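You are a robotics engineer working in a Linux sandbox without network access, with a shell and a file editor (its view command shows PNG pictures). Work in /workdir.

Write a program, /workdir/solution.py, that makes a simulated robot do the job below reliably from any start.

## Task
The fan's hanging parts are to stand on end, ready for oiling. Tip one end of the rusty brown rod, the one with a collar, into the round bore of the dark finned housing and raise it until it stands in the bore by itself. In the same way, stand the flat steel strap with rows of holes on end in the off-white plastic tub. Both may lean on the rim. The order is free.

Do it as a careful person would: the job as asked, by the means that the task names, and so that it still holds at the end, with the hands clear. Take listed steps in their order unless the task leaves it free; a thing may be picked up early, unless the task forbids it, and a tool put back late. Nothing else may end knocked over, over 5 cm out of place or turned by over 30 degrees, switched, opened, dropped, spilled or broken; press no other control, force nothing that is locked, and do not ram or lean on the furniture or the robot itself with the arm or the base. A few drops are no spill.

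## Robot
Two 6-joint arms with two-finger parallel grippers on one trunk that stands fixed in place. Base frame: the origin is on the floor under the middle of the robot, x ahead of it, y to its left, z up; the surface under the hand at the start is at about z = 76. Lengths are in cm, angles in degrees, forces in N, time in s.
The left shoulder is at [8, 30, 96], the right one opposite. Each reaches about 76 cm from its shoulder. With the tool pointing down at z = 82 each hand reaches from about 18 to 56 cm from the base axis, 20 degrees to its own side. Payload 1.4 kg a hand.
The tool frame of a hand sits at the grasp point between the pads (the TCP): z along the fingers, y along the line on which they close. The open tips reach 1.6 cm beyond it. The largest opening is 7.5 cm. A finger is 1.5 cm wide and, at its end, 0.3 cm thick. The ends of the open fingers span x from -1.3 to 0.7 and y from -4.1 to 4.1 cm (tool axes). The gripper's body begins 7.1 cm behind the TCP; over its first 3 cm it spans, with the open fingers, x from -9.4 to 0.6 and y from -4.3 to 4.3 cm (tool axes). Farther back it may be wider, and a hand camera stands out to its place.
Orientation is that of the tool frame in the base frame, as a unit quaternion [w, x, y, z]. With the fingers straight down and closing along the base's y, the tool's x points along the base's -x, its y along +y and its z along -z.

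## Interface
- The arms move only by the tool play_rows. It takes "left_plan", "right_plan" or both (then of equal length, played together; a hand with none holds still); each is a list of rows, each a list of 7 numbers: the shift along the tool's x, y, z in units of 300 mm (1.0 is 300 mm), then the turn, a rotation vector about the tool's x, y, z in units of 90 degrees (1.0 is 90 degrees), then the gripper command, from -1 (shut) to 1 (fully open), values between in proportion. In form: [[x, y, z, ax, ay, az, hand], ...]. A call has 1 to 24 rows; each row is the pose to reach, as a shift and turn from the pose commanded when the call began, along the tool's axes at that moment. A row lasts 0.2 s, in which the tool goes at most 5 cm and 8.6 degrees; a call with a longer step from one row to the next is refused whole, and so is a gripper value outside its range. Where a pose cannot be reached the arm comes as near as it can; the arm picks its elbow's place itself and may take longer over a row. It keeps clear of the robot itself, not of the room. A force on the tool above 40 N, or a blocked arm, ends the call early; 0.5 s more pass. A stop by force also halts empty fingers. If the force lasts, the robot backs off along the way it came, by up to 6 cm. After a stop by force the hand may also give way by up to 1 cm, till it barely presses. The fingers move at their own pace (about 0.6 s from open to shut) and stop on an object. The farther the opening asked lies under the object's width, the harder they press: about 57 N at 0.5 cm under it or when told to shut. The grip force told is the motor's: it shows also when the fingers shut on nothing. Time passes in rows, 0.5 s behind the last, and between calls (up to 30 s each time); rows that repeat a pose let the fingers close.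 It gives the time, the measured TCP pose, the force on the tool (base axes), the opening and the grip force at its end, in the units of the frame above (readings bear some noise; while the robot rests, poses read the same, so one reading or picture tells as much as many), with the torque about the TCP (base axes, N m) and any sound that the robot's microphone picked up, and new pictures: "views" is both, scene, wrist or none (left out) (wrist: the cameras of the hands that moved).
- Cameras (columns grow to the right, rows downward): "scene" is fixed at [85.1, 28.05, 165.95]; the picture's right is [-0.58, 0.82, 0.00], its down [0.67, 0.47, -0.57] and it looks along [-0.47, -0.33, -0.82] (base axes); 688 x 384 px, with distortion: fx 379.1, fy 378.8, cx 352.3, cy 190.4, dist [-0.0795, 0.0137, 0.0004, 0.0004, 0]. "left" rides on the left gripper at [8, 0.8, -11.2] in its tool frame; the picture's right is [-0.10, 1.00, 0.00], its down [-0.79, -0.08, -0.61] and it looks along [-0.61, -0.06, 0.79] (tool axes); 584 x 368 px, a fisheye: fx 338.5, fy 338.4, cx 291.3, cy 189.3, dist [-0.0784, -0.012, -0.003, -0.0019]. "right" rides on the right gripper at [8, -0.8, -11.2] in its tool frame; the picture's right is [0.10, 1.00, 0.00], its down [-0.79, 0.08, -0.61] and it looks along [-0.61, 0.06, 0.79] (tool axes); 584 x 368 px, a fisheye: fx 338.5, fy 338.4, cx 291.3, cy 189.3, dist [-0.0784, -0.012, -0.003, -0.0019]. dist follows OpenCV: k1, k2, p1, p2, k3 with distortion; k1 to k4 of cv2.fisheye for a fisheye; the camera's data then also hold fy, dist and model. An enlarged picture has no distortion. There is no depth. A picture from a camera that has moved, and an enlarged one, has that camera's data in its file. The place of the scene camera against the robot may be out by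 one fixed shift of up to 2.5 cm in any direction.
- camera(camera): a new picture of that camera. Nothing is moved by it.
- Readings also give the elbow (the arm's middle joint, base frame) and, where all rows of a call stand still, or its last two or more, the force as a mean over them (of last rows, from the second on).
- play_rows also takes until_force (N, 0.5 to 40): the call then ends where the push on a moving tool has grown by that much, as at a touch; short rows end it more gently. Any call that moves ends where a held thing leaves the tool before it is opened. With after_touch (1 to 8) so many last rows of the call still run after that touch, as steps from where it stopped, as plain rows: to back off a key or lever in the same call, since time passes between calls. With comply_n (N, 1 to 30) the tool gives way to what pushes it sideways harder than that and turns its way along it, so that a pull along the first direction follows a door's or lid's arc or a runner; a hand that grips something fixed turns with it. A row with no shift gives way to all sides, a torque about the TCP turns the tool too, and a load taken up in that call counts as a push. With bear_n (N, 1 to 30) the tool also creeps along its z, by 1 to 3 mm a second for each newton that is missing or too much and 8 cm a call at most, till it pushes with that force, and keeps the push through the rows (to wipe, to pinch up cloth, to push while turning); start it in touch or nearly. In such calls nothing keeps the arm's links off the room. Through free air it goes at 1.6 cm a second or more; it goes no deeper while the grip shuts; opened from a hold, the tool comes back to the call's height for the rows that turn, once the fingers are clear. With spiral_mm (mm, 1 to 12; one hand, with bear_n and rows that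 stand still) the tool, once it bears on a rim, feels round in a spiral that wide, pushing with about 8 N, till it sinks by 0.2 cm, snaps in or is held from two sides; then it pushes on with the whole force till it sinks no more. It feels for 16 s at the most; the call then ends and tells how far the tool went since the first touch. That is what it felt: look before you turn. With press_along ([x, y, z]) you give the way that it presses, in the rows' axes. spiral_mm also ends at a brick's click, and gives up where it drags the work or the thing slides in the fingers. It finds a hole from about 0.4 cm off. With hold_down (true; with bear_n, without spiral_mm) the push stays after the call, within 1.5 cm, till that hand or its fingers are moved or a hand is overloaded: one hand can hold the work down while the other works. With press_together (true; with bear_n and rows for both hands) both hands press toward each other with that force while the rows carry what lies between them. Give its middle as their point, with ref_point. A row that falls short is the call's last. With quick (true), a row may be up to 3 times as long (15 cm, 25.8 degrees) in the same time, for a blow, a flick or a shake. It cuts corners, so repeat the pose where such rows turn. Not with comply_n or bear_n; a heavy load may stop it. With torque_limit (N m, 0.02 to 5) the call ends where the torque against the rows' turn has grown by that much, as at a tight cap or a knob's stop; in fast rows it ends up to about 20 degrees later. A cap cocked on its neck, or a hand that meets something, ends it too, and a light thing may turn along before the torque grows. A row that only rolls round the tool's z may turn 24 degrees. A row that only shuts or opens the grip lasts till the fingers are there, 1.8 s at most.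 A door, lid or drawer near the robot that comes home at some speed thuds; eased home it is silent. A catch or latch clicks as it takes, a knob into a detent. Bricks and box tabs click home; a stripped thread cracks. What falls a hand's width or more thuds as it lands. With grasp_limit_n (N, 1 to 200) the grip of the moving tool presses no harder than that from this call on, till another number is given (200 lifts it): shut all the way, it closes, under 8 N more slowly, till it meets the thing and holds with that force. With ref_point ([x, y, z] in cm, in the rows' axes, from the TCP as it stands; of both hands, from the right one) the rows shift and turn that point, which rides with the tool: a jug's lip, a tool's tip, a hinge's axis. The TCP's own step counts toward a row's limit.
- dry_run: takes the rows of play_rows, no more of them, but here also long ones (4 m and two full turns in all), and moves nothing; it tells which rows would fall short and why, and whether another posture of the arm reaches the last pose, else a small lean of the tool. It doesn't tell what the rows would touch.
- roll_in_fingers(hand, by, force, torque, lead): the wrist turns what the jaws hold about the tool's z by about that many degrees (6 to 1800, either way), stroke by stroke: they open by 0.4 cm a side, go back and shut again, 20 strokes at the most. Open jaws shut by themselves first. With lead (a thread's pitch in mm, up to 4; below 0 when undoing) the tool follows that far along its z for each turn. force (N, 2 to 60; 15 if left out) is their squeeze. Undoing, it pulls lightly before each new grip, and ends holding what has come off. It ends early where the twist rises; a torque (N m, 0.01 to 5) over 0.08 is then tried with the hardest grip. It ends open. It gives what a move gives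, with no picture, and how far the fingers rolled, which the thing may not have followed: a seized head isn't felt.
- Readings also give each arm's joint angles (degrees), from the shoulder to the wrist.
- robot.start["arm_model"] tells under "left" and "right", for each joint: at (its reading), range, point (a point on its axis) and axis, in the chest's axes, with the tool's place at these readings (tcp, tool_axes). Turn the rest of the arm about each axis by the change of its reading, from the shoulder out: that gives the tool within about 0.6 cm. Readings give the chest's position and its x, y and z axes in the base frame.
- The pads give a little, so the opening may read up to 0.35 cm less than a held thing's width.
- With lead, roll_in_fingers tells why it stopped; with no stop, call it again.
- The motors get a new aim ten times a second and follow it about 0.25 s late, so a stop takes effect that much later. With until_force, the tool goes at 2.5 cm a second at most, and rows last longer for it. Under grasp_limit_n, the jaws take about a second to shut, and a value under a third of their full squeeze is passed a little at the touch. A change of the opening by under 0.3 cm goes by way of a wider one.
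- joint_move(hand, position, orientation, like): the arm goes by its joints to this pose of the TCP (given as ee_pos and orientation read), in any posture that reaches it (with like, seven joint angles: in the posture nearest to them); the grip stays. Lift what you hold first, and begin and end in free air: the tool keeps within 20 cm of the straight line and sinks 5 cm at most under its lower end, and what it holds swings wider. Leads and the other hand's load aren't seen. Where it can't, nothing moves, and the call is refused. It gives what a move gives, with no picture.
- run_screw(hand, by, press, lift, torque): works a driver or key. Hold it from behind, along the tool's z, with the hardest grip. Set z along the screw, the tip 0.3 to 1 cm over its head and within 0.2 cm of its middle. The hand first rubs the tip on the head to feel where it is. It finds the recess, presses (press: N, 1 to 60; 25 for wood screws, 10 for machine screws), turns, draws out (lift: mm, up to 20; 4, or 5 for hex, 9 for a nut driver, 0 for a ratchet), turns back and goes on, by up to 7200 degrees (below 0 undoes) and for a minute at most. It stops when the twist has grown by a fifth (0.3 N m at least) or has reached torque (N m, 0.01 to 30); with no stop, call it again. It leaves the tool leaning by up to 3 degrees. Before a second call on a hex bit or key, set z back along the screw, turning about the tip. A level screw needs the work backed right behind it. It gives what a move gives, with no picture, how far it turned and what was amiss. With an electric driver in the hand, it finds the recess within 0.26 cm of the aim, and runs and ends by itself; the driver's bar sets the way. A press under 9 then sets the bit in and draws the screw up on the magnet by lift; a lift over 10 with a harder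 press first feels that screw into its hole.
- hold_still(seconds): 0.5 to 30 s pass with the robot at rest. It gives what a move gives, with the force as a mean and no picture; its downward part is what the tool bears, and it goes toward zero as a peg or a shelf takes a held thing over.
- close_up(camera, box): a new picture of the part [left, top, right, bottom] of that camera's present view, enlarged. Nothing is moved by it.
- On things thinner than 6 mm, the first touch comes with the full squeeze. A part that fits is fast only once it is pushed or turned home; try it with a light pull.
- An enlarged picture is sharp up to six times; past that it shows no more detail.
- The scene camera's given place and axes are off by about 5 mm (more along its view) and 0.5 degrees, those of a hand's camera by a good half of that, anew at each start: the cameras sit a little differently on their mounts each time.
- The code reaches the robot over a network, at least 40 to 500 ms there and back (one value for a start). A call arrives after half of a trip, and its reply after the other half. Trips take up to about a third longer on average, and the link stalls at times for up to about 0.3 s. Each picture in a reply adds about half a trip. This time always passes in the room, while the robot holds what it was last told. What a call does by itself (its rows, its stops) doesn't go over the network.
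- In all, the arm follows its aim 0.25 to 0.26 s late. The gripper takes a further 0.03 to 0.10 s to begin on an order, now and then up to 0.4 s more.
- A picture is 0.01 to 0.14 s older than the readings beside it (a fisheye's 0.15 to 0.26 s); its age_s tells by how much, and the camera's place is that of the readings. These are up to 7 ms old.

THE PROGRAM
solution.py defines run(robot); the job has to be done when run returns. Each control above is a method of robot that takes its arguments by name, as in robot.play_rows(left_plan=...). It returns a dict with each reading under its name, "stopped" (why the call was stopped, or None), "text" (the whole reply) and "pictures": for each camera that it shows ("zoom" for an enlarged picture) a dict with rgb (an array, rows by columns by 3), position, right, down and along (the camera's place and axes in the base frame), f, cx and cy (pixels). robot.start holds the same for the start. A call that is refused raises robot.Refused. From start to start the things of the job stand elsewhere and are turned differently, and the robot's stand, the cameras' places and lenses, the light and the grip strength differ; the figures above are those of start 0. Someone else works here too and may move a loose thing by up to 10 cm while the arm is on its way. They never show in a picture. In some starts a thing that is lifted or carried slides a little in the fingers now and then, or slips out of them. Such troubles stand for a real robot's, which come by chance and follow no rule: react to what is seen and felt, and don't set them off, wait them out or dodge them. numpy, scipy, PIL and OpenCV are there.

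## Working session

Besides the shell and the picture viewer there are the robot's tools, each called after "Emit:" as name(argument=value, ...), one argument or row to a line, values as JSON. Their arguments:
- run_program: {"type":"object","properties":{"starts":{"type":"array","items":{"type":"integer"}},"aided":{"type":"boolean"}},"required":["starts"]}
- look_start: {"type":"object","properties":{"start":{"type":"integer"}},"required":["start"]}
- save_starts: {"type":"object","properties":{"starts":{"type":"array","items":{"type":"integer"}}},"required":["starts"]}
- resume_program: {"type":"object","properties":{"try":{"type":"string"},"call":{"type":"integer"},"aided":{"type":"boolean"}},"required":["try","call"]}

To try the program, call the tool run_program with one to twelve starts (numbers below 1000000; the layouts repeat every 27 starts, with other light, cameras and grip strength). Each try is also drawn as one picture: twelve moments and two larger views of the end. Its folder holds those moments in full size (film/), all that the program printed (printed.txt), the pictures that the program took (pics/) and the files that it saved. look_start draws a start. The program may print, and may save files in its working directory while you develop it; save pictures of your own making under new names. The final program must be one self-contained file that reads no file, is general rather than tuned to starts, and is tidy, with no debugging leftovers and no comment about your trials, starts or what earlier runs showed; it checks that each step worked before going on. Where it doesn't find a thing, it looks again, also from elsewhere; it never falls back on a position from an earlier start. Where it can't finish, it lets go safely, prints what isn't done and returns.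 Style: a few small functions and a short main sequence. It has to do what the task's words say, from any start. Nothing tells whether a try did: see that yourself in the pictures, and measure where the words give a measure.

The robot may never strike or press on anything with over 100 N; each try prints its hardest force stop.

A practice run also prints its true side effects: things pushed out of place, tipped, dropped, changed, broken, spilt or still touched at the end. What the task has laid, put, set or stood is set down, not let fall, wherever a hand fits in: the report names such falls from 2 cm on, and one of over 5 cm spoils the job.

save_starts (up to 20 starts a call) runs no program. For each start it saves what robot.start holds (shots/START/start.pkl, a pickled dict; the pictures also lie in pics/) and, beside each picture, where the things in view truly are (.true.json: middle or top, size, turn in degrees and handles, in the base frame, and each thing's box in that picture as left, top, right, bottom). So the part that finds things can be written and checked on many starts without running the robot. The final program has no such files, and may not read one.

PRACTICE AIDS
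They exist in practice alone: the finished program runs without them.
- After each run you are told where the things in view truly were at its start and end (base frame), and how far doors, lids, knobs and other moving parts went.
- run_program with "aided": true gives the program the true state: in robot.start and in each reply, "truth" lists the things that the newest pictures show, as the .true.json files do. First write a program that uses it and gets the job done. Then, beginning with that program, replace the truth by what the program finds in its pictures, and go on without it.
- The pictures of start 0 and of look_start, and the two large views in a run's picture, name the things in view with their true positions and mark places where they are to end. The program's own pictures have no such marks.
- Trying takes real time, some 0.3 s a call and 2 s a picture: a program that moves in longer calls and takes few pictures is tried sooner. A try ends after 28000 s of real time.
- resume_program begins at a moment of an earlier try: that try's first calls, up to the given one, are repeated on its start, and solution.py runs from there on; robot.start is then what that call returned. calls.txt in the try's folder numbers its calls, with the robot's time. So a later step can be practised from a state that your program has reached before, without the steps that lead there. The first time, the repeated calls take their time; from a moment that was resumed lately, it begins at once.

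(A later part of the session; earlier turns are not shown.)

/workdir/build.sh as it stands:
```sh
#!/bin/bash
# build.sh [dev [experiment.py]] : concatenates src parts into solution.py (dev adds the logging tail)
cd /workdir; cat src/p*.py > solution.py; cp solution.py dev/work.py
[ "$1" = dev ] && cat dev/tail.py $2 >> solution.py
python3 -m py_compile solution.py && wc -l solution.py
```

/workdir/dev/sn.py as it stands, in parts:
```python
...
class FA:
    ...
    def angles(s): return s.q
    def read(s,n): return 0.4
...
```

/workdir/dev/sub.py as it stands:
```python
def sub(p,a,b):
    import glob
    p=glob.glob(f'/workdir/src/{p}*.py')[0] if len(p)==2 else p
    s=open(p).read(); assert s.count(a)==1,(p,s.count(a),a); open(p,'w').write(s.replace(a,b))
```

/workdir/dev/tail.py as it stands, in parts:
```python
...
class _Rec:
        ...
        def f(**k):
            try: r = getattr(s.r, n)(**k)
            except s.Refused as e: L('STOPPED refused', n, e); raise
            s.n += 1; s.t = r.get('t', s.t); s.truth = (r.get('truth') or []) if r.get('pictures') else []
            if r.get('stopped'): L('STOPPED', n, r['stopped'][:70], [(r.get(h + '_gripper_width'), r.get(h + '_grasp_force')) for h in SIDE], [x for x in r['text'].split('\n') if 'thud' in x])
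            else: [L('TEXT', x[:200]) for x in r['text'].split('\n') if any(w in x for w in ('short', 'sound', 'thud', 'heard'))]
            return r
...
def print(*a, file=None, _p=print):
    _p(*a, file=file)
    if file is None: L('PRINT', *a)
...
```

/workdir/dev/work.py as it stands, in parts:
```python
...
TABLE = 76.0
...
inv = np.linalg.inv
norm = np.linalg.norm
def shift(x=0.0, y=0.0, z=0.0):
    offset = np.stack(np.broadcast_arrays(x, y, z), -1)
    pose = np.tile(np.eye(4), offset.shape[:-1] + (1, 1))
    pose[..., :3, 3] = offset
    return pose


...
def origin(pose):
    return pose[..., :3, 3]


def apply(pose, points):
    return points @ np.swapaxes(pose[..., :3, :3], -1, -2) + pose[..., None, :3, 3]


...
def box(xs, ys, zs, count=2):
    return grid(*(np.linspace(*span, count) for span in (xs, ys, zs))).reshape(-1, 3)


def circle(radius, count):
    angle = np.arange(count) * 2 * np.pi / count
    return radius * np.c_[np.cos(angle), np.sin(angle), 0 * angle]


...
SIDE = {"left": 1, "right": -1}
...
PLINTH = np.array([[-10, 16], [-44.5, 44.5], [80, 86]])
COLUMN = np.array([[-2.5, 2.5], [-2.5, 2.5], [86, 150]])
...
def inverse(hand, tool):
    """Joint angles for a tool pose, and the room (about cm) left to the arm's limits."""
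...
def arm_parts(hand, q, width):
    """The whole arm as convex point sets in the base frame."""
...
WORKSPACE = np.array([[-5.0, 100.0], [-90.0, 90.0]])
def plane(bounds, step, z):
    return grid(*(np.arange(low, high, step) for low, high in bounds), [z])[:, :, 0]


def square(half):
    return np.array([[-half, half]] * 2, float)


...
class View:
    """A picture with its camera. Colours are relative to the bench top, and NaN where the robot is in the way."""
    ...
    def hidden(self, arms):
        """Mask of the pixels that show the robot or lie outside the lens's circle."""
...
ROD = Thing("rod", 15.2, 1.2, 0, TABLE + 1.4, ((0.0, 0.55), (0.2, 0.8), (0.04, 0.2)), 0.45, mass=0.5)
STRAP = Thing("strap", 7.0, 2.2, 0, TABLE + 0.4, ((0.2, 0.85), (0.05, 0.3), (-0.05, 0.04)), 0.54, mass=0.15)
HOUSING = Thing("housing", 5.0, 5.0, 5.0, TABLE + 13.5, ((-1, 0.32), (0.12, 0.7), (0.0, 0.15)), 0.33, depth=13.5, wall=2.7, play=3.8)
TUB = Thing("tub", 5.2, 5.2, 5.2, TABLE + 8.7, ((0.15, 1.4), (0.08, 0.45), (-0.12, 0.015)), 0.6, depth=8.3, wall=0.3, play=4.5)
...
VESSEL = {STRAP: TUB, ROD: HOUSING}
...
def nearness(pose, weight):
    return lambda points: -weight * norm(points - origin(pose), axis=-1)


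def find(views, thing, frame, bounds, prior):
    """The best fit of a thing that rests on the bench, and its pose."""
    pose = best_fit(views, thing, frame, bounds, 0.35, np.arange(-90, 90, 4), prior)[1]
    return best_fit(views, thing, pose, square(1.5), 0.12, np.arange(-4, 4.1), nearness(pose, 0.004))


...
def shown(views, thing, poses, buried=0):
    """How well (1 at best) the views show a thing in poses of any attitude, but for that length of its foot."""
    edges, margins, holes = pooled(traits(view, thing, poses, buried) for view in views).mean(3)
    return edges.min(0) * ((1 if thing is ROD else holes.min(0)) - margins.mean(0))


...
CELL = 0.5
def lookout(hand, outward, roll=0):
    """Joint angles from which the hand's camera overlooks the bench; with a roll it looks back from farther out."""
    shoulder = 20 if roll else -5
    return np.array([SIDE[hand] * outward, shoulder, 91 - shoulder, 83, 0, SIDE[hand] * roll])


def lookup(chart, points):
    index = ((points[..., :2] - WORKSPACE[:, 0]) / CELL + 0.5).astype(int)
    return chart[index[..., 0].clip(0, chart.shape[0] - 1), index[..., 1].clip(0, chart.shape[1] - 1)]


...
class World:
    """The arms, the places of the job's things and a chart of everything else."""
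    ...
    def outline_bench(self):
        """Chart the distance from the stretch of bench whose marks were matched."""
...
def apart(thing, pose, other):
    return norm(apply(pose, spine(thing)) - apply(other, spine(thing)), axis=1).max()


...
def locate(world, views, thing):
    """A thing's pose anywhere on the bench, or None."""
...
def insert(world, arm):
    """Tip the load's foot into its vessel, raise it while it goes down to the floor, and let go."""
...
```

View /workdir/runs/055_start154/film.png

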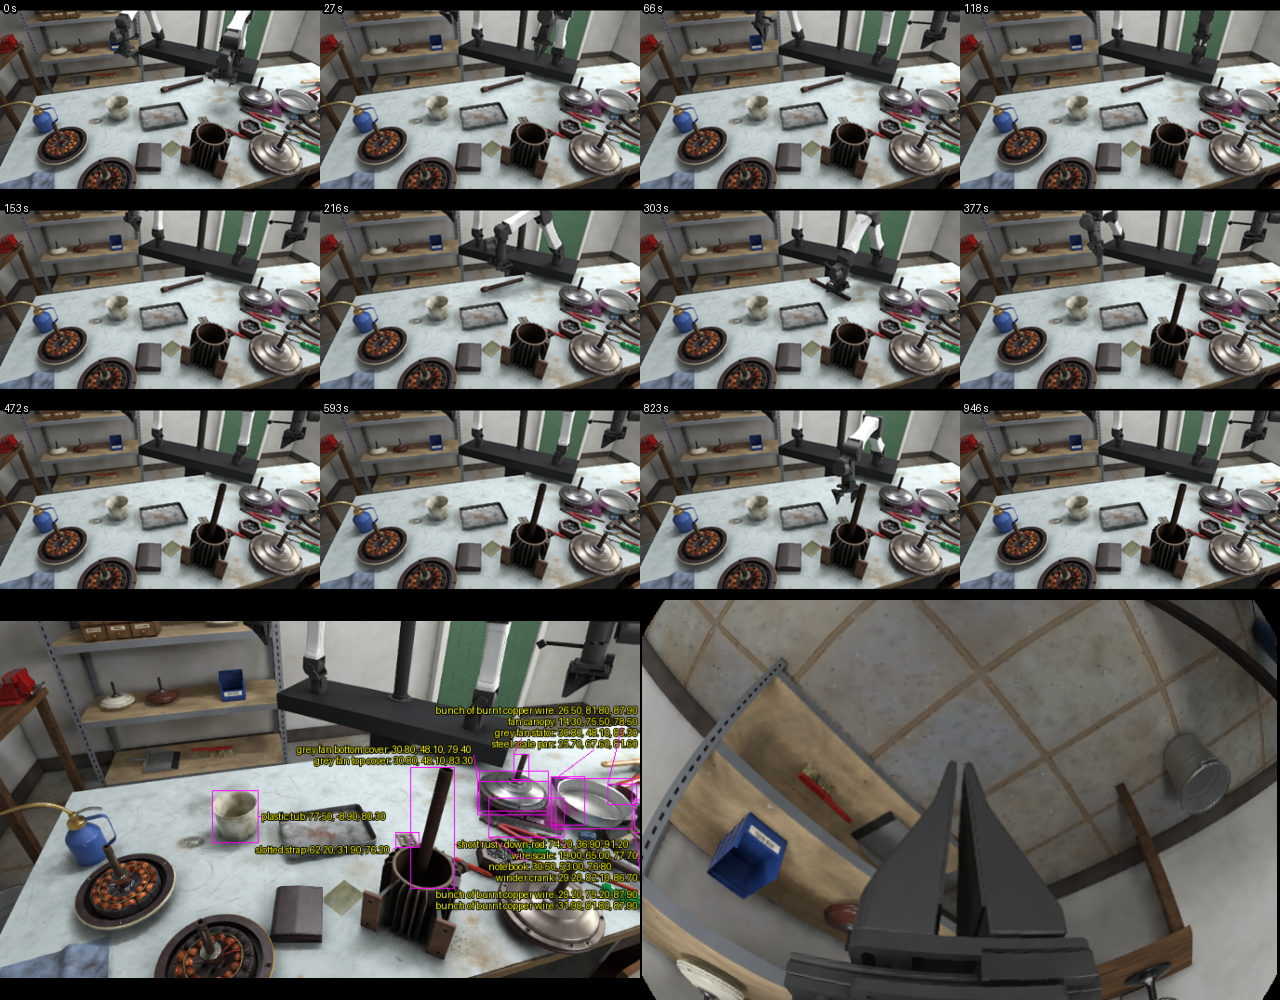

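```bash
cd /workdir; ls runs/055_start154; ls runs/055_start154/pics | wc -l; ls runs/055_start154/pics | head -60; cat src/p3*.py
```

```text
calls.txt
film
film.png
pics
printed.txt
solution.py
356
000_left.json
000_left.png
000_right.json
000_right.png
000_scene.json
000_scene.png
006_left.json
006_left.png
009_left.json
009_left.png
011_left.json
011_left.png
017_left.json
017_left.png
019_left.json
019_left.png
022_left.json
022_left.png
025_right.json
025_right.png
027_right.json
027_right.png
030_right.json
030_right.png
035_right.json
035_right.png
037_right.json
037_right.png
040_right.json
040_right.png
041_zoom.json
041_zoom.png
042_zoom.json
042_zoom.png
043_zoom.json
043_zoom.png
045_zoom.json
045_zoom.png
046_zoom.json
046_zoom.png
047_zoom.json
047_zoom.png
048_zoom.json
048_zoom.png
053_zoom.json
053_zoom.png
054_left.json
054_left.png
057_left.json
057_left.png
059_left.json
059_left.png
062_left.json
062_left.png
066_left.json
066_left.png
069_left.json
069_left.png
071_left.json
071_left.png


# ---------------------------------------------------------------- finding things

@dataclass(frozen=True)
class Thing:
    """A thing's outline (a rounded rectangle at height z) and its ranges of lightness, warmth and redness."""
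    name: str
    half_length: float
    half_width: float
    rounding: float
    z: float
    colour: tuple
    least_fit: float
    mass: float = 0.0
    depth: float = 0.0
    wall: float = 0.0
    play: float = 0.0       # how far from a vessel's middle its thing touches the rim

    def distance(self, points):
        """Signed distance from the outline, in the thing's own frame."""
        over = np.abs(points[..., :2]) - (self.half_length, self.half_width) + self.rounding
        return norm(np.maximum(over, 0), axis=-1) + np.minimum(over.max(-1), 0) - self.rounding


ROD = Thing("rod", 15.2, 1.2, 0, TABLE + 1.4, ((0.0, 0.55), (0.2, 0.8), (0.04, 0.2)), 0.45, mass=0.5)
STRAP = Thing("strap", 7.0, 2.2, 0, TABLE + 0.4, ((0.2, 0.85), (0.05, 0.3), (-0.05, 0.04)), 0.54, mass=0.15)
HOUSING = Thing("housing", 5.0, 5.0, 5.0, TABLE + 13.5, ((-1, 0.32), (0.12, 0.7), (0.0, 0.15)), 0.33, depth=13.5, wall=2.7, play=3.8)
TUB = Thing("tub", 5.2, 5.2, 5.2, TABLE + 8.7, ((0.15, 1.4), (0.08, 0.45), (-0.12, 0.015)), 0.6, depth=8.3, wall=0.3, play=4.5)
BENCH = ((0.6, 1.6), (-0.12, 0.22), (-0.06, 0.04))
VESSEL = {STRAP: TUB, ROD: HOUSING}


def tints(colour):
    red, green, blue = np.moveaxis(np.log(colour + 0.05), -1, 0)
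    return colour.mean(-1), red - blue, (red + blue) / 2 - green


def likeness(colour, ranges):
    """1 for colours well within the ranges, 0 for those well outside."""
    within = [np.minimum(tint - low, high - tint) / soft for tint, (low, high), soft in zip(tints(colour), ranges, (0.12, 0.08, 0.025))]
    return np.clip(np.min(within, 0) + 0.5, 0, 1)


def evidence(views, thing, points, step):
    """Over a plane of points, averaged over the views: seen at all, the thing's colour, and the lie of edges."""
    total = np.zeros((4,) + points.shape[:2], np.float32)
    for view in views:
        if np.isnan(view.sample(points[::6, ::6])).all():
            continue
        sight = points - origin(view.pose)
        colour = view.sample(points)
        colour[-sight[..., 2] < 0.3 * norm(sight, axis=-1)] = np.nan
        grey, warmth, _ = tints(colour)
        slopes = [np.gradient(cv2.GaussianBlur(tint, (5, 5), 0.18 / step), step) for tint in (np.log(grey + 0.1), 3 * warmth)]
        doubled = np.array([(dx + 1j * dy) ** 2 for dx, dy in slopes])
        edge = doubled.sum(0) * (np.abs(doubled).sum(0) + 0.04) ** -1
        total += np.nan_to_num([np.isfinite(grey), likeness(colour, thing.colour), edge.real, edge.imag])
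    return total / np.maximum(total[0], 1)


def best_fit(views, thing, frame, bounds, step, turns, prior):
    """How well (1 at best) and where the outline fits best in the frame's plane. The prior scores places."""
    margin = step * np.ceil((thing.half_length + 2.5) / step)
    points = apply(frame, plane(bounds + (-margin, margin), step, 0))
    seen, like, edge_cos, edge_sin = evidence(views, thing, points, step)
    patch = plane(square(margin) + (0, step / 2), step, 0)
    inner = (slice(len(patch) // 2, -(len(patch) // 2)),) * 2
    bonus = prior(points[inner])
    fits = []
    for turn in [0] if thing.rounding else turns:
        distance = thing.distance(apply(spin("z", -turn), patch))
        dx, dy = np.gradient(distance, step)
        inside, outside, rim = (k / k.sum() for k in (distance < -0.2, np.abs(distance - 1.5) < 0.7, np.exp(-(distance / 0.25) ** 2)))
        contrast = inside - (0.1 if thing.rounding else 0.5) * outside
        layers = [(seen, inside), (like, contrast), (edge_cos, rim * (dx**2 - dy**2)), (edge_sin, rim * 2 * dx * dy)]
        shown, filled, *edges = (cv2.filter2D(image, -1, kernel)[inner] for image, kernel in layers)
        score = (filled + (sum(edges) - shown) / 2) / (0.25 + 0.75 * shown) + bonus
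        pose = frame @ spin("z", turn)
        pose[:3, 3] = points[inner].reshape(-1, 3)[score.argmax()]
        fits.append((score.max(), pose))
    return max(fits, key=lambda fit: fit[0])


def nearness(pose, weight):
    return lambda points: -weight * norm(points - origin(pose), axis=-1)


def find(views, thing, frame, bounds, prior):
    """The best fit of a thing that rests on the bench, and its pose."""
    pose = best_fit(views, thing, frame, bounds, 0.35, np.arange(-90, 90, 4), prior)[1]
    return best_fit(views, thing, pose, square(1.5), 0.12, np.arange(-4, 4.1), nearness(pose, 0.004))


def collar_first(views, pose):
    """The rod's pose with x toward its lighter, warmer collar."""
    spots = apply(pose, grid([-12.7, -7, 7, 12.7], np.linspace(-0.7, 0.7, 8), [0])[:, :, 0])
    votes = 0
    for view in views:
        grey, warmth, _ = tints(view.sample(spots).mean(1))
        glow = np.log(grey + 0.05) + 2 * warmth
        votes += np.nan_to_num(np.clip(glow[[0, 3]] - glow[[1, 2]] - 0.25, -0.3, 0.3)) @ (-1, 1)
    return pose if votes >= 0 else pose @ spin("z", 180)


def swung(view, thing, grip):
    """By what angle a held thing's foot has sunk about the grip, a frame between the pads; told by the taper of its sides."""
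    grey = cv2.GaussianBlur(np.log(view.picture["rgb"].mean(-1, dtype=np.float32) + 10), (1, 5), 0)
    step = np.abs(np.roll(grey, 1, 1) - np.roll(grey, -1, 1))
    step /= step + 0.08
    along, widths = np.linspace(1.5, 6, 24), 0
    lines = grid(*[np.arange(0.55, 1.3, 0.007) * thing.half_width] * 2).reshape(-1, 2)
    for side in (1, -1):
        outermost = step - (np.roll(step, 3 * side, 1) + np.roll(step, 5 * side, 1)) / 2
        points = apply(grip, origin(shift(along, side * np.linspace(*lines.T, len(along), axis=1))))
        widths = widths + lines[np.nansum(view.sample(points, outermost), 1).argmax()]
    eye = origin(inv(grip) @ view.pose)
    near, far = eye + (origin(shift(along[[0, -1]])) - eye) * 2 * thing.half_width / widths[:, None]
    x, _, z = far - (near + (0, 0, -0.4)) / 2
    return np.degrees(np.arctan2(-z, x))


def pooled(layers):
    """The mean of arrays, one for each view, in which NaN means unseen; what only one of several views sees counts half."""
    total = count = views = 0
    for views, layer in enumerate(layers, 1):
        total, count = total + np.nan_to_num(layer), count + np.isfinite(layer)
    return total / np.maximum(count, min(views, 2))


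def traits(view, thing, poses, buried):
    """Along both sides of a thing in these poses: the contrast of its edge, and the unevenness of its margin and of its row of holes."""
    middle = apply(poses, origin(shift(np.linspace(0.3, 2 * thing.half_length - buried, 14 if buried else 22) - thing.half_length)))
    sight = middle[:, 0] - origin(view.pose)
    across = np.cross(poses[:, :3, 0], sight / norm(sight, axis=1, keepdims=True))
    broadside = norm(across, axis=1, keepdims=True)
    across = across / broadside if thing is ROD else poses[:, :3, 1]
    lines = (thing.half_width + 0.35, thing.half_width - 0.3, 1.0)
    colour = np.array([[view.sample(middle + side * line * across[:, None]) for side in (1, -1)] for line in lines])
    grey = np.log(colour.mean(-1) + 0.1)
    edges = likeness(colour[1], thing.colour) * np.tanh(np.abs(grey[0] - grey[1]) / 0.2) * np.minimum(2 * broadside, 1)
    return np.r_[[edges], np.tanh((ndimage.convolve1d(grey[1:], (1, -2, 1)) / 0.2) ** 2)]


def shown(views, thing, poses, buried=0):
    """How well (1 at best) the views show a thing in poses of any attitude, but for that length of its foot."""
    edges, margins, holes = pooled(traits(view, thing, poses, buried) for view in views).mean(3)
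    return edges.min(0) * ((1 if thing is ROD else holes.min(0)) - margins.mean(0))


def refine(views, thing, poses, buried=0):
    """How well the thing is shown in the best pose near the given ones, and that pose."""
    chance = np.random.default_rng(0)
    for spread in (1, 0.5, 0.25, 0.12):
        twists = chance.normal(0, spread, (6000, 6)) * (0.3 if buried else 1.5, 1, 1, 8, 2.5, 3)
        poses = np.resize(poses, (6000, 4, 4)) @ to_pose(twists)
        scores = shown(views, thing, poses, buried)
        poses = poses[np.argsort(-scores)[:100]]
    return scores.max(), poses[0]


def find_fallen(views, thing, allowed):
    """The best fit of a thing that may lean on something or stand on end, and its pose, with z upward or toward the robot."""
    points, chance = grid(*(np.arange(*span) for span in WORKSPACE), TABLE + np.arange(2 * thing.half_length)), np.random.default_rng(0)
    like = pooled(likeness(view.sample(points.reshape(len(points), -1, 3)), thing.colour) for view in views).reshape(points.shape[:3]) ** 2
    slender = (like - 2 * ndimage.gaussian_filter(like, 2.5)) * allowed(points)
    middles = points.reshape(-1, 3)[np.argsort(-slender.ravel())[:1500]].repeat(150, 0)
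    poses = shift(*middles.T) @ spin("z", chance.uniform(0, 360, len(middles))) @ spin("y", 90 * chance.random(len(middles)) ** 2)
    axes = apply(poses, origin(shift(np.linspace(-1, 1, 9) * (thing.half_length - 1)))) - points[0, 0, 0]
    scores = ndimage.map_coordinates(slender, axes.T, order=1).mean(0) - 0.02 * np.abs(axes[:, -1, 2] - 1)
    fit, pose = refine(views, thing, poses[np.argsort(-scores)[:500]])
    _, y, z = ((0, 0, 1) - origin(pose) * (0.002, 0.002, 0)) @ pose[:3, :3]
    return fit, pose @ spin("x", np.degrees(np.arctan2(-y, z)) if thing is ROD else 180 * (z < 0))


def propped(thing, poses):
    """Whether a thing in these poses rests on anything but the bench alone."""
    return np.abs(poses[..., 2, 3] - thing.z) > 0.01
```

```bash
cd /workdir; cat src/p2*.py; cat dev/tail.py; cat dev/sn.py
```

```text
# ---------------------------------------------------------------- pictures

WORKSPACE = np.array([[-5.0, 100.0], [-90.0, 90.0]])


def plane(bounds, step, z):
    return grid(*(np.arange(low, high, step) for low, high in bounds), [z])[:, :, 0]


def square(half):
    return np.array([[-half, half]] * 2, float)


def blur(image, weight, sigma):
    """Gaussian mean of the image over the weighted pixels."""
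    weight = weight.astype(np.float32)
    return cv2.GaussianBlur(image * weight, (0, 0), sigma) / (cv2.GaussianBlur(weight, (0, 0), sigma) + 1e-5)


class View:
    """A picture with its camera. Colours are relative to the bench top, and NaN where the robot is in the way."""

    def __init__(self, camera, picture, arms):
        self.camera, self.picture = camera, picture
        self.q = arms[camera].angles() if camera in arms else None
        self.given = shift(*picture["position"])
        self.given[:3, :3] = np.transpose([picture["right"], picture["down"], picture["along"]])
        self.pose = self.given
        self.colour = picture["rgb"].astype(np.float32)
        self.colour[self.hidden(arms)] = np.nan
        seen = self.sample(plane(WORKSPACE, 1.0, TABLE)).reshape(-1, 3)
        seen = seen[np.isfinite(seen[:, 0])]
        seen = seen[np.argsort(seen.sum(1))] if len(seen) > 20 else np.full((20, 3), np.nan)
        self.colour /= np.median(seen[int(0.6 * len(seen)):int(0.95 * len(seen))], 0) + 1

    def project(self, points):
        """Pixels of points in the base frame; NaN for those far off the camera's axis."""
        x, y, z = np.tensordot(self.pose[:3, :3], points - origin(self.pose), (0, -1)).astype(np.float32)
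        off_axis = np.hypot(x, y) + 1e-9
        angle = np.arctan2(off_axis, z)
        angle = np.where(angle < 1.3, angle, np.nan)
        lens = self.picture
        radius, terms = (angle, 4) if lens.get("model") == "fisheye" else (np.tan(angle), 2)
        bulge = np.polyval(np.float32([1, *lens.get("dist", ())[:terms]])[::-1], radius * radius)
        scale = lens["f"] * radius * bulge / off_axis
        return np.stack([x * scale + lens["cx"], y * scale + lens["cy"]], -1)

    def hidden(self, arms):
        """Mask of the pixels that show the robot or lie outside the lens's circle."""
        parts = [box(*PLINTH, 12), box(*COLUMN, 12)]
        for arm in arms.values():
            parts += arm_parts(arm.hand, arm.angles(), arm.read("gripper_width"))
        mask = np.zeros(self.colour.shape[:2], np.uint8)
        for part in parts:
            pixels = self.project(part)
            pixels = pixels[np.isfinite(pixels[:, 0])].astype(np.int32)
            if len(pixels) > 2 and norm(part.mean(0) - origin(self.pose)) > 5:
                cv2.fillConvexPoly(mask, cv2.convexHull(pixels), 1)
        if self.q is not None:
            rows, columns = np.indices(mask.shape)
            mask[np.hypot(columns - self.picture["cx"], rows - self.picture["cy"]) > 305] = 1
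        return cv2.dilate(mask, np.ones((11, 11))) > 0

    def sample(self, points, image=None):
        """Colours seen along the lines of sight through a 2-D array of points."""
        pixels = np.nan_to_num(self.project(points), nan=-9).astype(np.float32)
        image = self.colour if image is None else image
        return cv2.remap(image, pixels, None, cv2.INTER_LINEAR, borderValue=(np.nan,) * 4)

    def bare(self):
        """1 where the picture shows the smooth, light bench top, 0 where something else, NaN where the robot."""
        grey = np.log(np.nan_to_num(self.colour.mean(-1)) + 0.1)
        smooth = np.abs(cv2.GaussianBlur(grey, (0, 0), 1) - cv2.GaussianBlur(grey, (0, 0), 3)) < 0.07
        light = likeness(cv2.GaussianBlur(self.colour, (3, 3), 0), BENCH) > 0.5
        return cv2.morphologyEx(np.float32(smooth & light), cv2.MORPH_OPEN, np.ones((7, 7))) + 0 * self.colour[..., 0]

    def find_marks(self):
        """Scratches and stains of the bench top: their directions from the camera, and descriptors."""
        coarse = plane(WORKSPACE, 2.0, TABLE)
        near = coarse[np.isfinite(self.sample(coarse)[..., 0]) & (norm(coarse - origin(self.pose), axis=-1) < self.picture["f"] / 5)]
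        self.rays, self.marks = np.zeros((0, 3)), np.zeros((0, 128), np.float32)
        if len(near) < 20:
            return
        points = plane(np.c_[near.min(0), near.max(0)][:2], 0.12, TABLE)
        grey = np.nan_to_num(self.sample(points).mean(-1))
        light = cv2.erode(np.uint8(grey > 0.55), np.ones((5, 5)))
        grey = np.log(grey + 0.1)
        detail = np.clip(128 + 1500.0 * light * (blur(grey, light, 1.2) - blur(grey, light, 10)), 0, 255)
        keys, marks = cv2.SIFT_create(2500, contrastThreshold=0.015).detectAndCompute(np.uint8(detail), light)
        if keys:
            places = points[0, 0] + 0.12 * np.array([(key.pt[1], key.pt[0], 0) for key in keys])
            self.rays = apply(inv(self.pose), places)
            self.marks = np.sqrt(marks / marks.sum(1, keepdims=True))


def on_table(poses, rays):
    """Where rays, given in their cameras' frames, meet the bench top."""
    way = np.einsum("...ij,...j->...i", poses[..., :3, :3], rays)
    return (origin(poses) + way * (TABLE - poses[..., 2, 3:]) / way[..., 2:])[..., :2]


def common_marks(a, b, gate):
    """Pairs of rays along which two views see the same marks of the bench top, at most the gate apart."""
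    if min(len(a.rays), len(b.rays)) < 20 or norm(origin(a.pose) - origin(b.pose)) < 4 * gate:
        return []
    at_a, at_b = on_table(a.pose, a.rays), on_table(b.pose, b.rays)
    shared = np.flatnonzero(KDTree(at_b).query(at_a)[0] < 2)
    apart = cdist(at_a[shared], at_b)
    alike = np.where(apart < 7, a.marks[shared] @ b.marks.T, 0)
    rows, j = np.arange(len(shared)), alike.argmax(1)
    first, alike[rows, j] = alike[rows, j], 0
    sure = (1 - first < 0.64 * (1 - alike.max(1))) & (apart[rows, j] < gate)
    i, j = shared[sure], j[sure]
    if len(set(j)) < 15:
        return []
    agree = cv2.findHomography(at_a[i], at_b[j], cv2.RANSAC, 0.3)[1].ravel() > 0
    i, j = i[agree], j[agree]
    if len(set(j)) < 15 or abs(at_a[i].std(0).sum() / at_b[j].std(0).sum() - 1) > 0.15:
        return []
    return list(zip(a.rays[i], b.rays[j]))[::1 + len(i) // 30]


def adjust(views, matches):
    """Correct the cameras' poses so that matched marks coincide. Returns each arm's joint errors."""
    handheld = {hand: [n for n, view in enumerate(views) if view.camera == hand] for hand in SIDE}
    q = {hand: np.array([views[n].q for n in handheld[hand]]) for hand in SIDE}
    mounts = {hand: inv(forward(hand, q[hand])) @ [views[n].given for n in handheld[hand]] for hand in SIDE}
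    scene = [n for n, view in enumerate(views) if view.camera == "scene"]
    first, second, rays_a, rays_b = (np.array([match[k] for match in matches]) for k in range(4))
    spread = np.array([[1.2] * 3 + [0.4] * 3] + [[0.2] * 3 + [0.25] * 3] * 2 + [[1.3] * 6] * 2 + [[0.4] * 6] * sum(map(len, q.values())))

    def unpack(x):
        x = x.reshape(-1, 6) * spread
        poses = np.array([view.given for view in views])
        poses[scene] = poses[scene] @ to_pose(x[0])
        own = dict(zip(SIDE, np.split(x[5:], [len(q["left"])])))
        for k, hand in enumerate(SIDE):
            poses[handheld[hand]] = forward(hand, q[hand] + x[3 + k] + own[hand]) @ mounts[hand] @ to_pose(x[1 + k])
        return poses, {hand: (x[3 + k], own[hand][-1]) for k, hand in enumerate(SIDE)}

    def misfit(x):
        poses = unpack(x)[0]
        gaps = (on_table(poses[first], rays_a) - on_table(poses[second], rays_b)).ravel() / 0.2
        return np.r_[x, gaps / (1 + gaps**2) ** 0.25]

    x = np.zeros(spread.size)
    poses, errors = unpack(least_squares(misfit, x, method="lm", max_nfev=7 * len(x)).x if matches else x)
    for view, pose in zip(views, poses):
        view.pose = pose
    return errors


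# ======== development only
import pickle as _pk, time as _time, traceback as _tb, warnings as _wa
_log = open('log.txt', 'w', buffering=1)
np.set_printoptions(suppress=True, linewidth=200, precision=1)
_S = {}
def L(*a): print('%3d %5.0fs' % (_S['r'].n, _S['r'].t), *a, file=_log)
class _Rec:
    def __init__(s, robot): s.r = robot; s.start = robot.start; s.Refused = robot.Refused; s.n = 0; s.t = 0; s.aided = 'truth' in robot.start; s.truth = []
    def __getattr__(s, n):
        def f(**k):
            try: r = getattr(s.r, n)(**k)
            except s.Refused as e: L('STOPPED refused', n, e); raise
            s.n += 1; s.t = r.get('t', s.t); s.truth = (r.get('truth') or []) if r.get('pictures') else []
            if r.get('stopped'): L('STOPPED', n, r['stopped'][:70], [(r.get(h + '_gripper_width'), r.get(h + '_grasp_force')) for h in SIDE], [x for x in r['text'].split('\n') if 'thud' in x])
            else: [L('TEXT', x[:200]) for x in r['text'].split('\n') if any(w in x for w in ('short', 'sound', 'thud', 'heard'))]
            return r
        return f
_KEY = {'rod': 'down-rod', 'strap': 'strap', 'tub': 'plastic tub', 'housing': 'bore'}
def _truth(thing):
    r = _S['r']
    if not r.aided: return None
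    for cam in (None, 'scene', 'left', 'right'):
        for t in r.camera(camera=cam).get('truth', []) if cam else r.truth:
            if _KEY[thing.name] in t['name']: return t
def _ts(thing):
    t = _truth(thing)
    return '' if t is None else f"TRUE {np.array(t.get('centre', t.get('top')))} yaw {t.get('yaw')} tilt {t.get('tilt')} z {t.get('foot_top_z')}"
def _ps(p): return 'None' if p is None else f'{origin(p)} hd {heading(p):.0f} tilt {np.degrees(np.arcsin(-p[2, 0])):.0f}'
def _arm(a): return f"{a.hand[0]} w {a.read('gripper_width'):.2f} g {a.reply[a.hand + '_grasp_force']:.0f} F {np.array(a.reply[a.hand + '_contact_force'])} lag {to_twist(inv(a.aim) @ a.reading())[:3] @ a.aim[:3, :3].T}" + (f" q4 {(a.angles() - inverse(a.hand, a.aim)[0])[3]:.1f}/{sag(a.hand, a.angles(), a.load)[3]:.1f}" if a.load else '')
def _load(a): return '' if not a.load else f'| load {_ps(a.pose() @ inv(a.load.tool))} {_ts(a.load.thing)}'
def _wrap(owner, name, after=None, before=None):
    f = owner[name] if isinstance(owner, dict) else getattr(owner, name)
    def g(*a, **k):
        if before: before(*a, **k)
        t = _time.process_time(); out = f(*a, **k); _S['dt'] = _time.process_time() - t
        if after: after(out, *a, **k)
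        return out
    if isinstance(owner, dict): owner[name] = g
    else: setattr(owner, name, g)
def _gd(g):
    e = Rotation.from_matrix((spin('x', 180) @ g.flat)[:3, :3]).as_euler('XYZ', degrees=True)
    return f'{"PUSH "*g.pushing}{g.hand[0]} turn{g.turned} off{g.offset} side{e[0]:.0f} pitch{e[1]:.0f}'
def _after_plan(out, w, th):
    g, nx = out
    d = 'STAND' if nx is None else f"{'SLIDE' if slides(w, g) else 'RELAY'} -> {_ps(nx)}"
    L(f"PLAN {th.name} take {grasp_cost(w, g, w.places[th][None])[0] - g.cost:.1f} {_gd(g)} {d} ({_S['dt']:.0f}s)")
def _after_survey(out, w, *a):
    L(f"SURVEY ({_S['dt']:.0f}s) rss {__import__('resource').getrusage(0).ru_maxrss // 1000} errors", w.errors); _snap(w)
    for th, p in w.places.items(): L('   ', th.name, _ps(p), _ts(th))
    _S['k'] = _S.get('k', 0) + 1
    _pk.dump({k: v for k, v in w.__dict__.items() if k in ('errors', 'ceiling', 'off_bench', 'free')} | {'places': {t.name: p for t, p in w.places.items()}}, open(f"world{_S['k']}.pkl", 'wb'))
def _after_fit(out, views, th, frame, bounds, step, *a, **k): _S['score'] = out[0]
_G = globals()
_wrap(_G, 'plan', _after_plan)
_wrap(_G, 'survey', _after_survey)
_wrap(_G, 'best_fit', _after_fit)
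_wrap(_G, 'find', lambda out, v, th, f, b, *a: b is WORKSPACE and L(f"    find {th.name} {_S['score']:.2f}"))
_wrap(_G, 'find_fallen', lambda out, v, th, a: L(f'    fallen {th.name} {out[0]:.2f} {_ps(out[1])}'))
_wrap(_G, 'look_again', lambda out, w, th, a=None: L(f"  look {th.name} {_S['score']:.2f} moved {out and round(out, 1)} {_ps(w.places[th])} {'matches %d' % sum(m[0] == len(w.views) - 1 for m in w.matches) if a else ''} {_ts(th)}"))
_wrap(_G, 'hover', lambda st, w, a: L(f'  HOVER face{st.facing:.0f} lean{st.leaning - st.facing:.0f} tilt{st.entry_tilt:.0f}/{st.tilt:.0f} cost {best_stand(w, a.load)[0]:.1f} {_arm(a)}'))
def _after_standing(score, xs, th, p):
    x = xs[0]
    if len(xs) > 1: return L(f'    pooled standing {th.name} {score:.2f}')
    L(f'  STANDING {th.name} {x.camera} {score:.2f}', _ts(th))
    if score < 0.45:
        with _wa.catch_warnings():
            _wa.simplefilter('ignore')
            _pk.dump(([(x.camera, x.picture, x.pose, np.isnan(x.colour[..., 0]), np.nanmedian(x.picture['rgb'] / x.colour, (0, 1)))], th.name, p), open(f"stand{_S['r'].n}.pkl", 'wb'))
_wrap(_G, 'standing', _after_standing)
_wrap(Arm, 'move', lambda out, a, g: _S.setdefault('tr', []).append('%.1f/%.1f/%.0f' % (a.pose()[2, 3] - TABLE, a.reading()[2, 3] - a.aim[2, 3], norm(a.read('contact_force')))))
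_wrap(Arm, 'sink', lambda out, a, *r, **k: (L('  trace', *_S['tr'][-7:]), L(f'  sink -> {out:.1f} {_arm(a)} {_load(a)}')), lambda a, *r, **k: (_S.update(tr=[]), a.load and L(f'  before sink {_arm(a)} {_load(a)}')))
_wrap(Arm, 'grip', lambda out, a, w: w < a.read('gripper_width') - 0.3 and L(f'  grip {_arm(a)}'))
_wrap(_G, 'lift', lambda out, w, a, *r: L(f'  lifted {_arm(a)} {_load(a)}'))
_wrap(_G, 'release', lambda out, a, *r: L(f"  released {_arm(a)} {_ts(_S['th'])}" if _S['th'] else '  released'), lambda a, *r: (_S.update(th=a.load and a.load.thing),))
_wrap(_G, 'swung', lambda out, v, th, g: (L(f'  swung {th.name} {out:.1f}'), _pk.dump((v.picture, v.pose, th.name, g), open(f"held{_S['r'].n}.pkl", 'wb'))))
def print(*a, file=None, _p=print):
    _p(*a, file=file)
    if file is None: L('PRINT', *a)
class _P(_pk.Pickler):
    def persistent_id(s, o):
        if isinstance(o, Thing): return ('thing', o.name.upper())
        if isinstance(o, _Rec): return ('robot', 0)
        if isinstance(o, type) and _G.get(o.__name__) is o and o.__name__ in ('View', 'Arm', 'World', 'Grasp', 'Stand'): return ('class', o.__name__)
        if isinstance(o, np.ndarray) and o.ndim == 3 and o.size > 1e5: return ('blank', o.shape)
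class _U(_pk.Unpickler):
    def persistent_load(s, p): return _S['r'] if p[0] == 'robot' else np.zeros(p[1], np.uint8) if p[0] == 'blank' else _G[p[1]]
def _snap(w, *extra): _P(open(f"snap{_S['r'].n}.pkl", 'wb')).dump((w, *extra))
def _restore(run, n):
    _S['r'].n = n
    return _U(open(f'/workdir/runs/{run}/snap{n}.pkl', 'rb')).load()
_wrap(_G, 'pick', lambda out, w, a, g: _snap(w, a, g))
_wrap(_G, 'slide', lambda out, w, a, g, s: L('  slid', *_S['tr'][-9:], _ps(s), _ts(g.thing)))
_wrap(_G, 'nudge', lambda out, w, a, g, s: L('  nudged', *_S['tr'][-9:], _ps(s), _ts(g.thing)), lambda w, a, g, s: _snap(w, a, g, s))
_run = run
def run(robot):
    _S['r'] = robot = _Rec(robot)
    try:
        _run(robot)
    except Exception:
        L(_tb.format_exc())
    L('END rss %d MB' % (__import__('resource').getrusage(0).ru_maxrss / 1000))
import pickle, sys, numpy as np
sys.path.insert(0,'/workdir/dev')
import work as W
from work import *
np.set_printoptions(suppress=True, linewidth=200, precision=1)
class U(pickle.Unpickler):
    def persistent_load(s,p): return None if p[0]=='robot' else np.zeros(p[1],np.uint8) if p[0]=='blank' else getattr(W,p[1])
def snap(run,n): return U(open(f'/workdir/runs/{run}/snap{n}.pkl','rb')).load()
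import json, glob, cv2
class FA:
    def __init__(s,h,q): s.hand,s.q=h,q
    def angles(s): return s.q
    def read(s,n): return 0.4
def views_of(run,n):
    "survey views of a snap with their pictures"
    w=snap(run,n)[0];js=[(f,json.load(open(f))) for f in sorted(glob.glob(f'/workdir/runs/{run}/pics/*.json'))];out=[];last=-1
    for v in w.views:
        p=v.picture
        c=[i for i,(f,j) in enumerate(js) if i>last and np.allclose(j['position'],p['position'],atol=.011) and abs(j['cx']-p['cx'])<.1 and abs(j['cy']-p['cy'])<.1 and abs(j['f']-p['f'])<.1]
        last=c[0];p['rgb']=cv2.imread(js[last][0][:-4]+'png')[...,::-1].copy()
        arms={h:FA(h,v.q if h==v.camera else lookout(h,85)) for h in SIDE}
        x=View(v.camera,p,arms);x.pose=v.pose;out.append(x)
    return w,out
```

```bash
cd /workdir; for th in strap rod tub housing; do echo "== find $th"; grep -H "find $th" runs/04[3-9]_*/log.txt runs/05*_*/log.txt 2>/dev/null | awk '{print $NF, $1}' | sed 's#runs/##; s#/log.txt.*##' | sort -n | head -8 | tr '\n' ';'; echo; echo "== look $th"; grep -H "look $th" runs/04[3-9]_*/log.txt runs/05*_*/log.txt 2>/dev/null | sed -E 's#runs/([^/]*)/log.txt:.*look [a-z]* ([-0-9.]*) moved ([^ ]*).*#\2 \3 \1#' | sort -n | head -12 | tr '\n' ';'; echo; done; cat runs/055_start154/pics/006_left.json; cat dev/sub.py; cat lg.sh
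```

```text
== find strap
0.65 045_start104;0.66 044_start104;0.66 044_start104;0.66 044_start104;0.66 044_start104;0.66 045_start104;0.66 053_start138;0.67 044_start104;
== look strap
0.17 None 045_start104;0.51 0.3 049_start134;0.52 0.2 049_start134;0.55 0.3 047_start19;0.55 14.7 045_start104;0.57 0.1 044_start104;0.57 0.3 044_start104;0.60 0.2 044_start8;0.60 0.2 047_start19;0.61 0.1 044_start102;0.62 0.1 045_start104;0.62 0.2 048_start123;
== find rod
-0.00 048_start108;-0.00 048_start108;0.00 048_start108;0.00 048_start108;0.00 048_start108;0.00 048_start108;0.01 048_start108;0.61 047_start20;
== look rod
0.47 0.5 047_start20;0.56 0.4 047_start20;0.57 0.4 047_start18;0.57 0.4 047_start18;0.58 0.1 048_start109;0.58 0.7 053_start140;0.65 0.1 048_start119;0.65 0.1 049_start110;0.65 1.5 048_start119;0.65 1.7 053_start136;0.65 5.3 047_start18;0.66 1.0 052_start108;
== find tub
0.73 047_start24;0.74 047_start24;0.74 047_start24;0.74 047_start24;0.75 047_start22;0.76 044_start8;0.76 044_start8;0.76 047_start24;
== look tub
-0.00 None 047_start22;-0.00 None 047_start22;0.61 0.2 048_start119;0.75 0.1 049_start135;0.76 0.1 053_start138;0.77 0.1 053_start142;0.77 0.2 053_start141;0.77 0.2 053_start144;0.77 0.4 053_start137;0.78 0.1 049_start120;0.78 0.1 053_start142;0.78 0.2 044_start102;
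== find housing
0.59 049_start125;0.63 053_start143;0.64 047_start24;0.64 047_start24;0.64 052_start0;0.65 053_start139;0.66 048_start126;0.66 053_start137;
== look housing
0.22 None 044_start102;0.23 None 053_start139;0.23 None 053_start139;0.27 None 044_start102;0.27 None 049_start110;0.29 None 049_start110;0.32 None 049_start125;0.32 None 049_start125;0.32 None 052_start12;0.36 0.5 053_start137;0.38 0.1 048_start126;0.38 0.3 048_start109;
{"position": [19.63, 29.67, 113.7], "right": [0.1852, 0.9826, 0.0091], "down": [0.7067, -0.1396, 0.6936], "along": [0.6828, -0.122, -0.7203], "f": 338.5, "cx": 291.3, "cy": 189.3, "fy": 338.4, "dist": [-0.0784, -0.012, -0.003, -0.0019], "model": "fisheye", "age_s": 0.198}def sub(p,a,b):
    import glob
    p=glob.glob(f'/workdir/src/{p}*.py')[0] if len(p)==2 else p
    s=open(p).read(); assert s.count(a)==1,(p,s.count(a),a); open(p,'w').write(s.replace(a,b))
#!/bin/bash
# lg.sh RUN [pattern] [width] [start]: logs of a run (at most 3 TEXT lines and 70 lines a start)
for d in $(ls -d /workdir/runs/$1_start${4:-*} | sort -t t -k3 -n); do echo "== $(basename $d)"; grep -E "${2:-.}" $d/log.txt | grep -v '^  File\|^    [a-z~^_]\|Traceback' | awk '/TEXT/{n++; if(n>3) next} {print}' | sed -E 's/^ *([0-9]+) +[0-9]+s +/\1 /; s/  +/ /g; s/\[ /[/g; s/; the commanded pose is now the measured one//; s/out of reach, approached as far as the arm can: //' | cut -c1-${3:-260} | head -70; done
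```

```bash
cd /workdir/dev; python3 - <<'E'
from sub import sub
sub('p1','''from collections import Counter
''','''from collections import Counter
from copy import copy
''')
sub('p2','''    def hidden(self, arms):
        """Mask of the pixels that show the robot or lie outside the lens's circle."""
        parts = [box(*PLINTH, 12), box(*COLUMN, 12)]
        for arm in arms.values():
            parts += arm_parts(arm.hand, arm.angles(), arm.read("gripper_width"))
        mask''','''    def hidden(self, parts):
        """Mask of the pixels that show these convex point sets or lie outside the lens's circle."""
        mask''')
sub('p2','''        self.colour[self.hidden(arms)] = np.nan
''','''        limbs = [part for arm in arms.values() for part in arm_parts(arm.hand, arm.angles(), arm.read("gripper_width"))]
        self.colour[self.hidden([box(*PLINTH, 12), box(*COLUMN, 12), *limbs])] = np.nan
''')
sub('p2','''    def sample(self, points, image=None):''','''    def without(self, parts):
        """This view, blind where the parts are in the way."""
        view = copy(self)
        view.colour = np.where(self.hidden(parts)[..., None], np.nan, self.colour)
        return view

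    def sample(self, points, image=None):''')
sub('p4','''    def register(self, views, rough=False):''','''    def past_vessels(self, views, thing):
        """The views, blind where a vessel would hide the thing as it lies on the bench."""
        rims = [apply(self.places[vessel], circle(vessel.half_width + vessel.wall, 16)) for vessel in VESSEL.values() if vessel in self.places]
        bodies = [np.r_[rim, rim * (1, 1, 0) + (0, 0, TABLE)] for rim in rims]
        return [view.without(bodies) for view in views] if thing in VESSEL else views

    def register(self, views, rough=False):''')
sub('p6','''    fit, pose = find(views, thing, shift(z=thing.z), WORKSPACE, lambda points: -1.0 * (lookup(world.off_bench, points) > 14))
''','''    clear = world.past_vessels(views, thing)
    fit, pose = find(clear, thing, shift(z=thing.z), WORKSPACE, lambda points: -1.0 * (lookup(world.off_bench, points) > 14))
''')
sub('p6','''lying = shown(views, thing''','''lying = shown(clear, thing''')
sub('p6','''    for thing, vessel in VESSEL.items():
        for wanted in (vessel, thing) if thing not in world.stood else ():
            world.places.pop(wanted, None)
            pose = locate(world, views, wanted)
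            if pose is not None:
                world.places[wanted] = pose
''','''    lying = [thing for thing in VESSEL if thing not in world.stood]
    for wanted in [VESSEL[thing] for thing in lying] + lying:
        world.places.pop(wanted, None)
        pose = locate(world, views, wanted)
        if pose is not None:
            world.places[wanted] = pose
''')
sub('p6','''    fit, pose = find(views, thing, known, square(12), nearness(known, 0.006))
    moved = apart(thing, pose, known)
    if fit > thing.least_fit * (0.7 if moved < 2.5 and arm else 1):
        world.places[thing] = pose
        return moved
''','''    views = world.past_vessels(views, thing)
    for first in range(len(views)):     # at last the hand's view alone, since anything may hide the thing from the scene camera
        fit, pose = find(views[first:], thing, known, square(12), nearness(known, 0.006))
        moved = apart(thing, pose, known)
        if fit > thing.least_fit * (0.7 if moved < 2.5 and arm else 1):
            world.places[thing] = pose
            return moved
''')
E
cd ..; ./build.sh; cat > dev/off154.py <<'E'
"""offline survey from a clean run's pictures: off154.py RUN_startN"""
import sys; sys.path.insert(0,'/workdir/dev')
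from sn import *
MOUNT={}
for h,s in SIDE.items():
    m=shift(8,0.8*s,-11.2); R=np.array([[-0.10*s,1,0],[-0.79,-0.08*s,-0.61],[-0.61,-0.06*s,0.79]]).T
    u,_,vt=np.linalg.svd(R); m[:3,:3]=u@vt; MOUNT[h]=m
def load(f):
    p=json.load(open(f)); p['rgb']=cv2.imread(f[:-4]+'png')[...,::-1].copy(); cam=f.split('_')[-1][:-5]
    arms={h:FA(h,lookout(h,85)) for h in SIDE}
    if cam in SIDE:
        g=shift(*p['position']); g[:3,:3]=np.transpose([p['right'],p['down'],p['along']])
        arms[cam].q=inverse(cam,g@inv(MOUNT[cam]))[0]
    else: cam='scene'
    return View(cam,p,arms)
def surveys(run):
    fs=sorted(glob.glob(f'/workdir/runs/{run}/pics/*.json')); kinds=''.join(f.split('_')[-1][0] for f in fs)
    import re
    for m in re.finditer(r'l{3,6}r{3,6}z{5,9}',kinds):
        w=World.__new__(World); w.scene=load(fs[2]); w.errors={h:np.zeros(6) for h in SIDE}; w.arms={h:FA(h,None) for h in SIDE}
        w.views,w.matches,w.places,w.stood=[],[],{},set(); w.ceiling=np.zeros(plane(WORKSPACE,CELL,0).shape[:2]); w.off_bench=w.free=w.ceiling
        vs=[load(f) for f in fs[m.start():m.end()]]
        f0=[v.picture['f'] for v in vs if v.camera=='scene'][0]
        ns=[int(f.split('/')[-1][:3]) for f in fs[m.start():m.end()]]
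        if ns[-1]-ns[-2]>2: vs=vs[:-1]
        w.register(list(vs),rough=True); w.outline_bench()
        yield w,vs,fs[m.start()+len(vs):]
if __name__=='__main__':
  for run in sys.argv[1:]:
    for w,vs,rest in surveys(run):
        for v in (TUB,HOUSING):
            p=locate(w,vs,v)
            if p is not None: w.places[v]=p
        out=[]
        for th in (STRAP,ROD):
            for views in (vs,w.past_vessels(vs,th)):
                pr=lambda points: -1.0*(lookup(w.off_bench,points)>14)
                fit,p=find(views,th,shift(z=th.z),WORKSPACE,pr)
                f2,p2=find(views,th,shift(z=th.z),WORKSPACE,lambda pts: pr(pts)-(norm(pts-origin(p),axis=-1)<th.half_length*1.6))
                out.append(f'{th.name} {fit:.2f}/{f2:.2f} {origin(p)[:2]}')
        print(run,*out,flush=True)
        if len(sys.argv)>2: break
E
time python3 dev/off154.py 055_start154; nproc; free -g
```

```text
1412 solution.py
055_start154 strap 0.55/0.30 [61.8 30.9] strap 0.80/0.30 [61.8 31. ] rod 0.84/0.02 [35.8  5.7] rod 0.84/0.14 [35.8  5.7]
055_start154 strap 0.49/0.32 [61.8 30.9] strap 0.76/0.32 [61.8 30.9] rod 0.80/0.00 [35.8  5.7] rod 0.80/0.00 [35.8  5.7]
055_start154 strap 0.61/0.30 [61.7 30.8] strap 0.83/0.30 [61.8 30.9] rod 0.00/0.00 [ 4.4 29.4] rod 0.15/0.00 [95.6 37.2]
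055_start154 strap 0.53/0.31 [61.9 30.8] strap 0.79/0.31 [61.8 30.9] rod 0.00/-0.00 [ 6. 19.] rod 0.00/-0.00 [ 6. 19.]
055_start154 strap 0.60/0.33 [61.8 30.8] strap 0.83/0.33 [61.8 30.8] rod 0.00/0.00 [ 1.5 31.2] rod 0.00/0.00 [ 1.5 31.2]
055_start154 strap 0.59/0.30 [61.8 30.9] strap 0.81/0.30 [61.8 31. ] rod 0.00/0.00 [ 5.8 11.5] rod 0.00/0.00 [ 5.8 11.5]
055_start154 strap 0.51/0.31 [61.8 31. ] strap 0.76/0.31 [61.8 31. ] rod 0.00/0.00 [ 5.9 11.5] rod 0.00/0.00 [ 5.9 11.5]
2
               total        used        free      shared  buff/cache   available
Mem:               3           0           3           0           0           3
Swap:              0           0           0
real	3m3.423s
user	4m8.282s
sys	0m1.805s
```

```bash
cd /workdir; export OMP_NUM_THREADS=1 OPENBLAS_NUM_THREADS=1; (python3 dev/off154.py $(cd runs; ls -d 055_*) > /tmp/o1.txt 2>&1 &  python3 dev/off154.py $(cd runs; ls -d 053_* 049_start13[45] 049_start125) > /tmp/o2.txt 2>&1; wait); cat /tmp/o1.txt /tmp/o2.txt | sed -E 's/\[[^]]*\]//g'
```

```text
055_start145 strap 0.79/0.24  strap 0.79/0.24  rod 0.82/0.29  rod 0.82/0.29 
055_start146 strap 0.74/0.27  strap 0.74/0.27  rod 0.75/0.00  rod 0.75/0.00 
055_start147 strap 0.78/0.36  strap 0.78/0.36  rod 0.83/0.01  rod 0.83/0.13 
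055_start148 strap 0.78/0.25  strap 0.78/0.25  rod 0.86/0.00  rod 0.86/0.00 
055_start149 strap 0.77/0.46  strap 0.77/0.46  rod 0.83/0.14  rod 0.83/0.14 
055_start150 strap 0.71/0.30  strap 0.71/0.30  rod 0.85/0.00  rod 0.85/0.00 
055_start151 strap 0.77/0.38  strap 0.77/0.38  rod 0.74/0.00  rod 0.74/0.00 
055_start152 strap 0.81/0.45  strap 0.81/0.45  rod 0.83/0.36  rod 0.83/0.36 
055_start153 strap 0.72/0.36  strap 0.72/0.36  rod 0.69/0.20  rod 0.69/0.20 
055_start154 strap 0.55/0.30  strap 0.80/0.30  rod 0.84/0.02  rod 0.84/0.14 
055_start155 strap 0.76/0.19  strap 0.76/0.24  rod 0.66/-0.00  rod 0.66/0.00 
055_start156 strap 0.77/0.31  strap 0.77/0.31  rod 0.76/0.00  rod 0.76/0.00 
049_start125 strap 0.79/0.39  strap 0.79/0.39  rod 0.82/0.35  rod 0.82/0.35 
049_start134 strap 0.74/0.22  strap 0.74/0.22  rod 0.85/0.35  rod 0.85/0.35 
049_start135 strap 0.76/0.36  strap 0.76/0.36  rod 0.75/0.26  rod 0.75/0.26 
053_start136 strap 0.75/0.30  strap 0.75/0.30  rod 0.67/0.00  rod 0.67/0.00 
053_start137 strap 0.81/0.36  strap 0.81/0.36  rod 0.79/0.15  rod 0.79/0.04 
053_start138 strap 0.67/0.30  strap 0.67/0.30  rod 0.83/0.00  rod 0.83/0.03 
053_start139 strap 0.81/0.39  strap 0.81/0.39  rod 0.87/-0.00  rod 0.87/0.05 
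053_start140 strap 0.75/0.57  strap 0.75/0.57  rod 0.78/0.15  rod 0.78/0.06 
053_start141 strap 0.79/0.54  strap 0.79/0.54  rod 0.82/0.00  rod 0.82/0.00 
053_start142 strap 0.77/0.39  strap 0.77/0.39  rod 0.82/0.00  rod 0.82/0.00 
053_start143 strap 0.84/0.26  strap 0.84/0.26  rod 0.84/0.14  rod 0.84/0.02 
053_start144 strap 0.79/0.35  strap 0.79/0.35  rod 0.85/0.00  rod 0.85/0.00 
```

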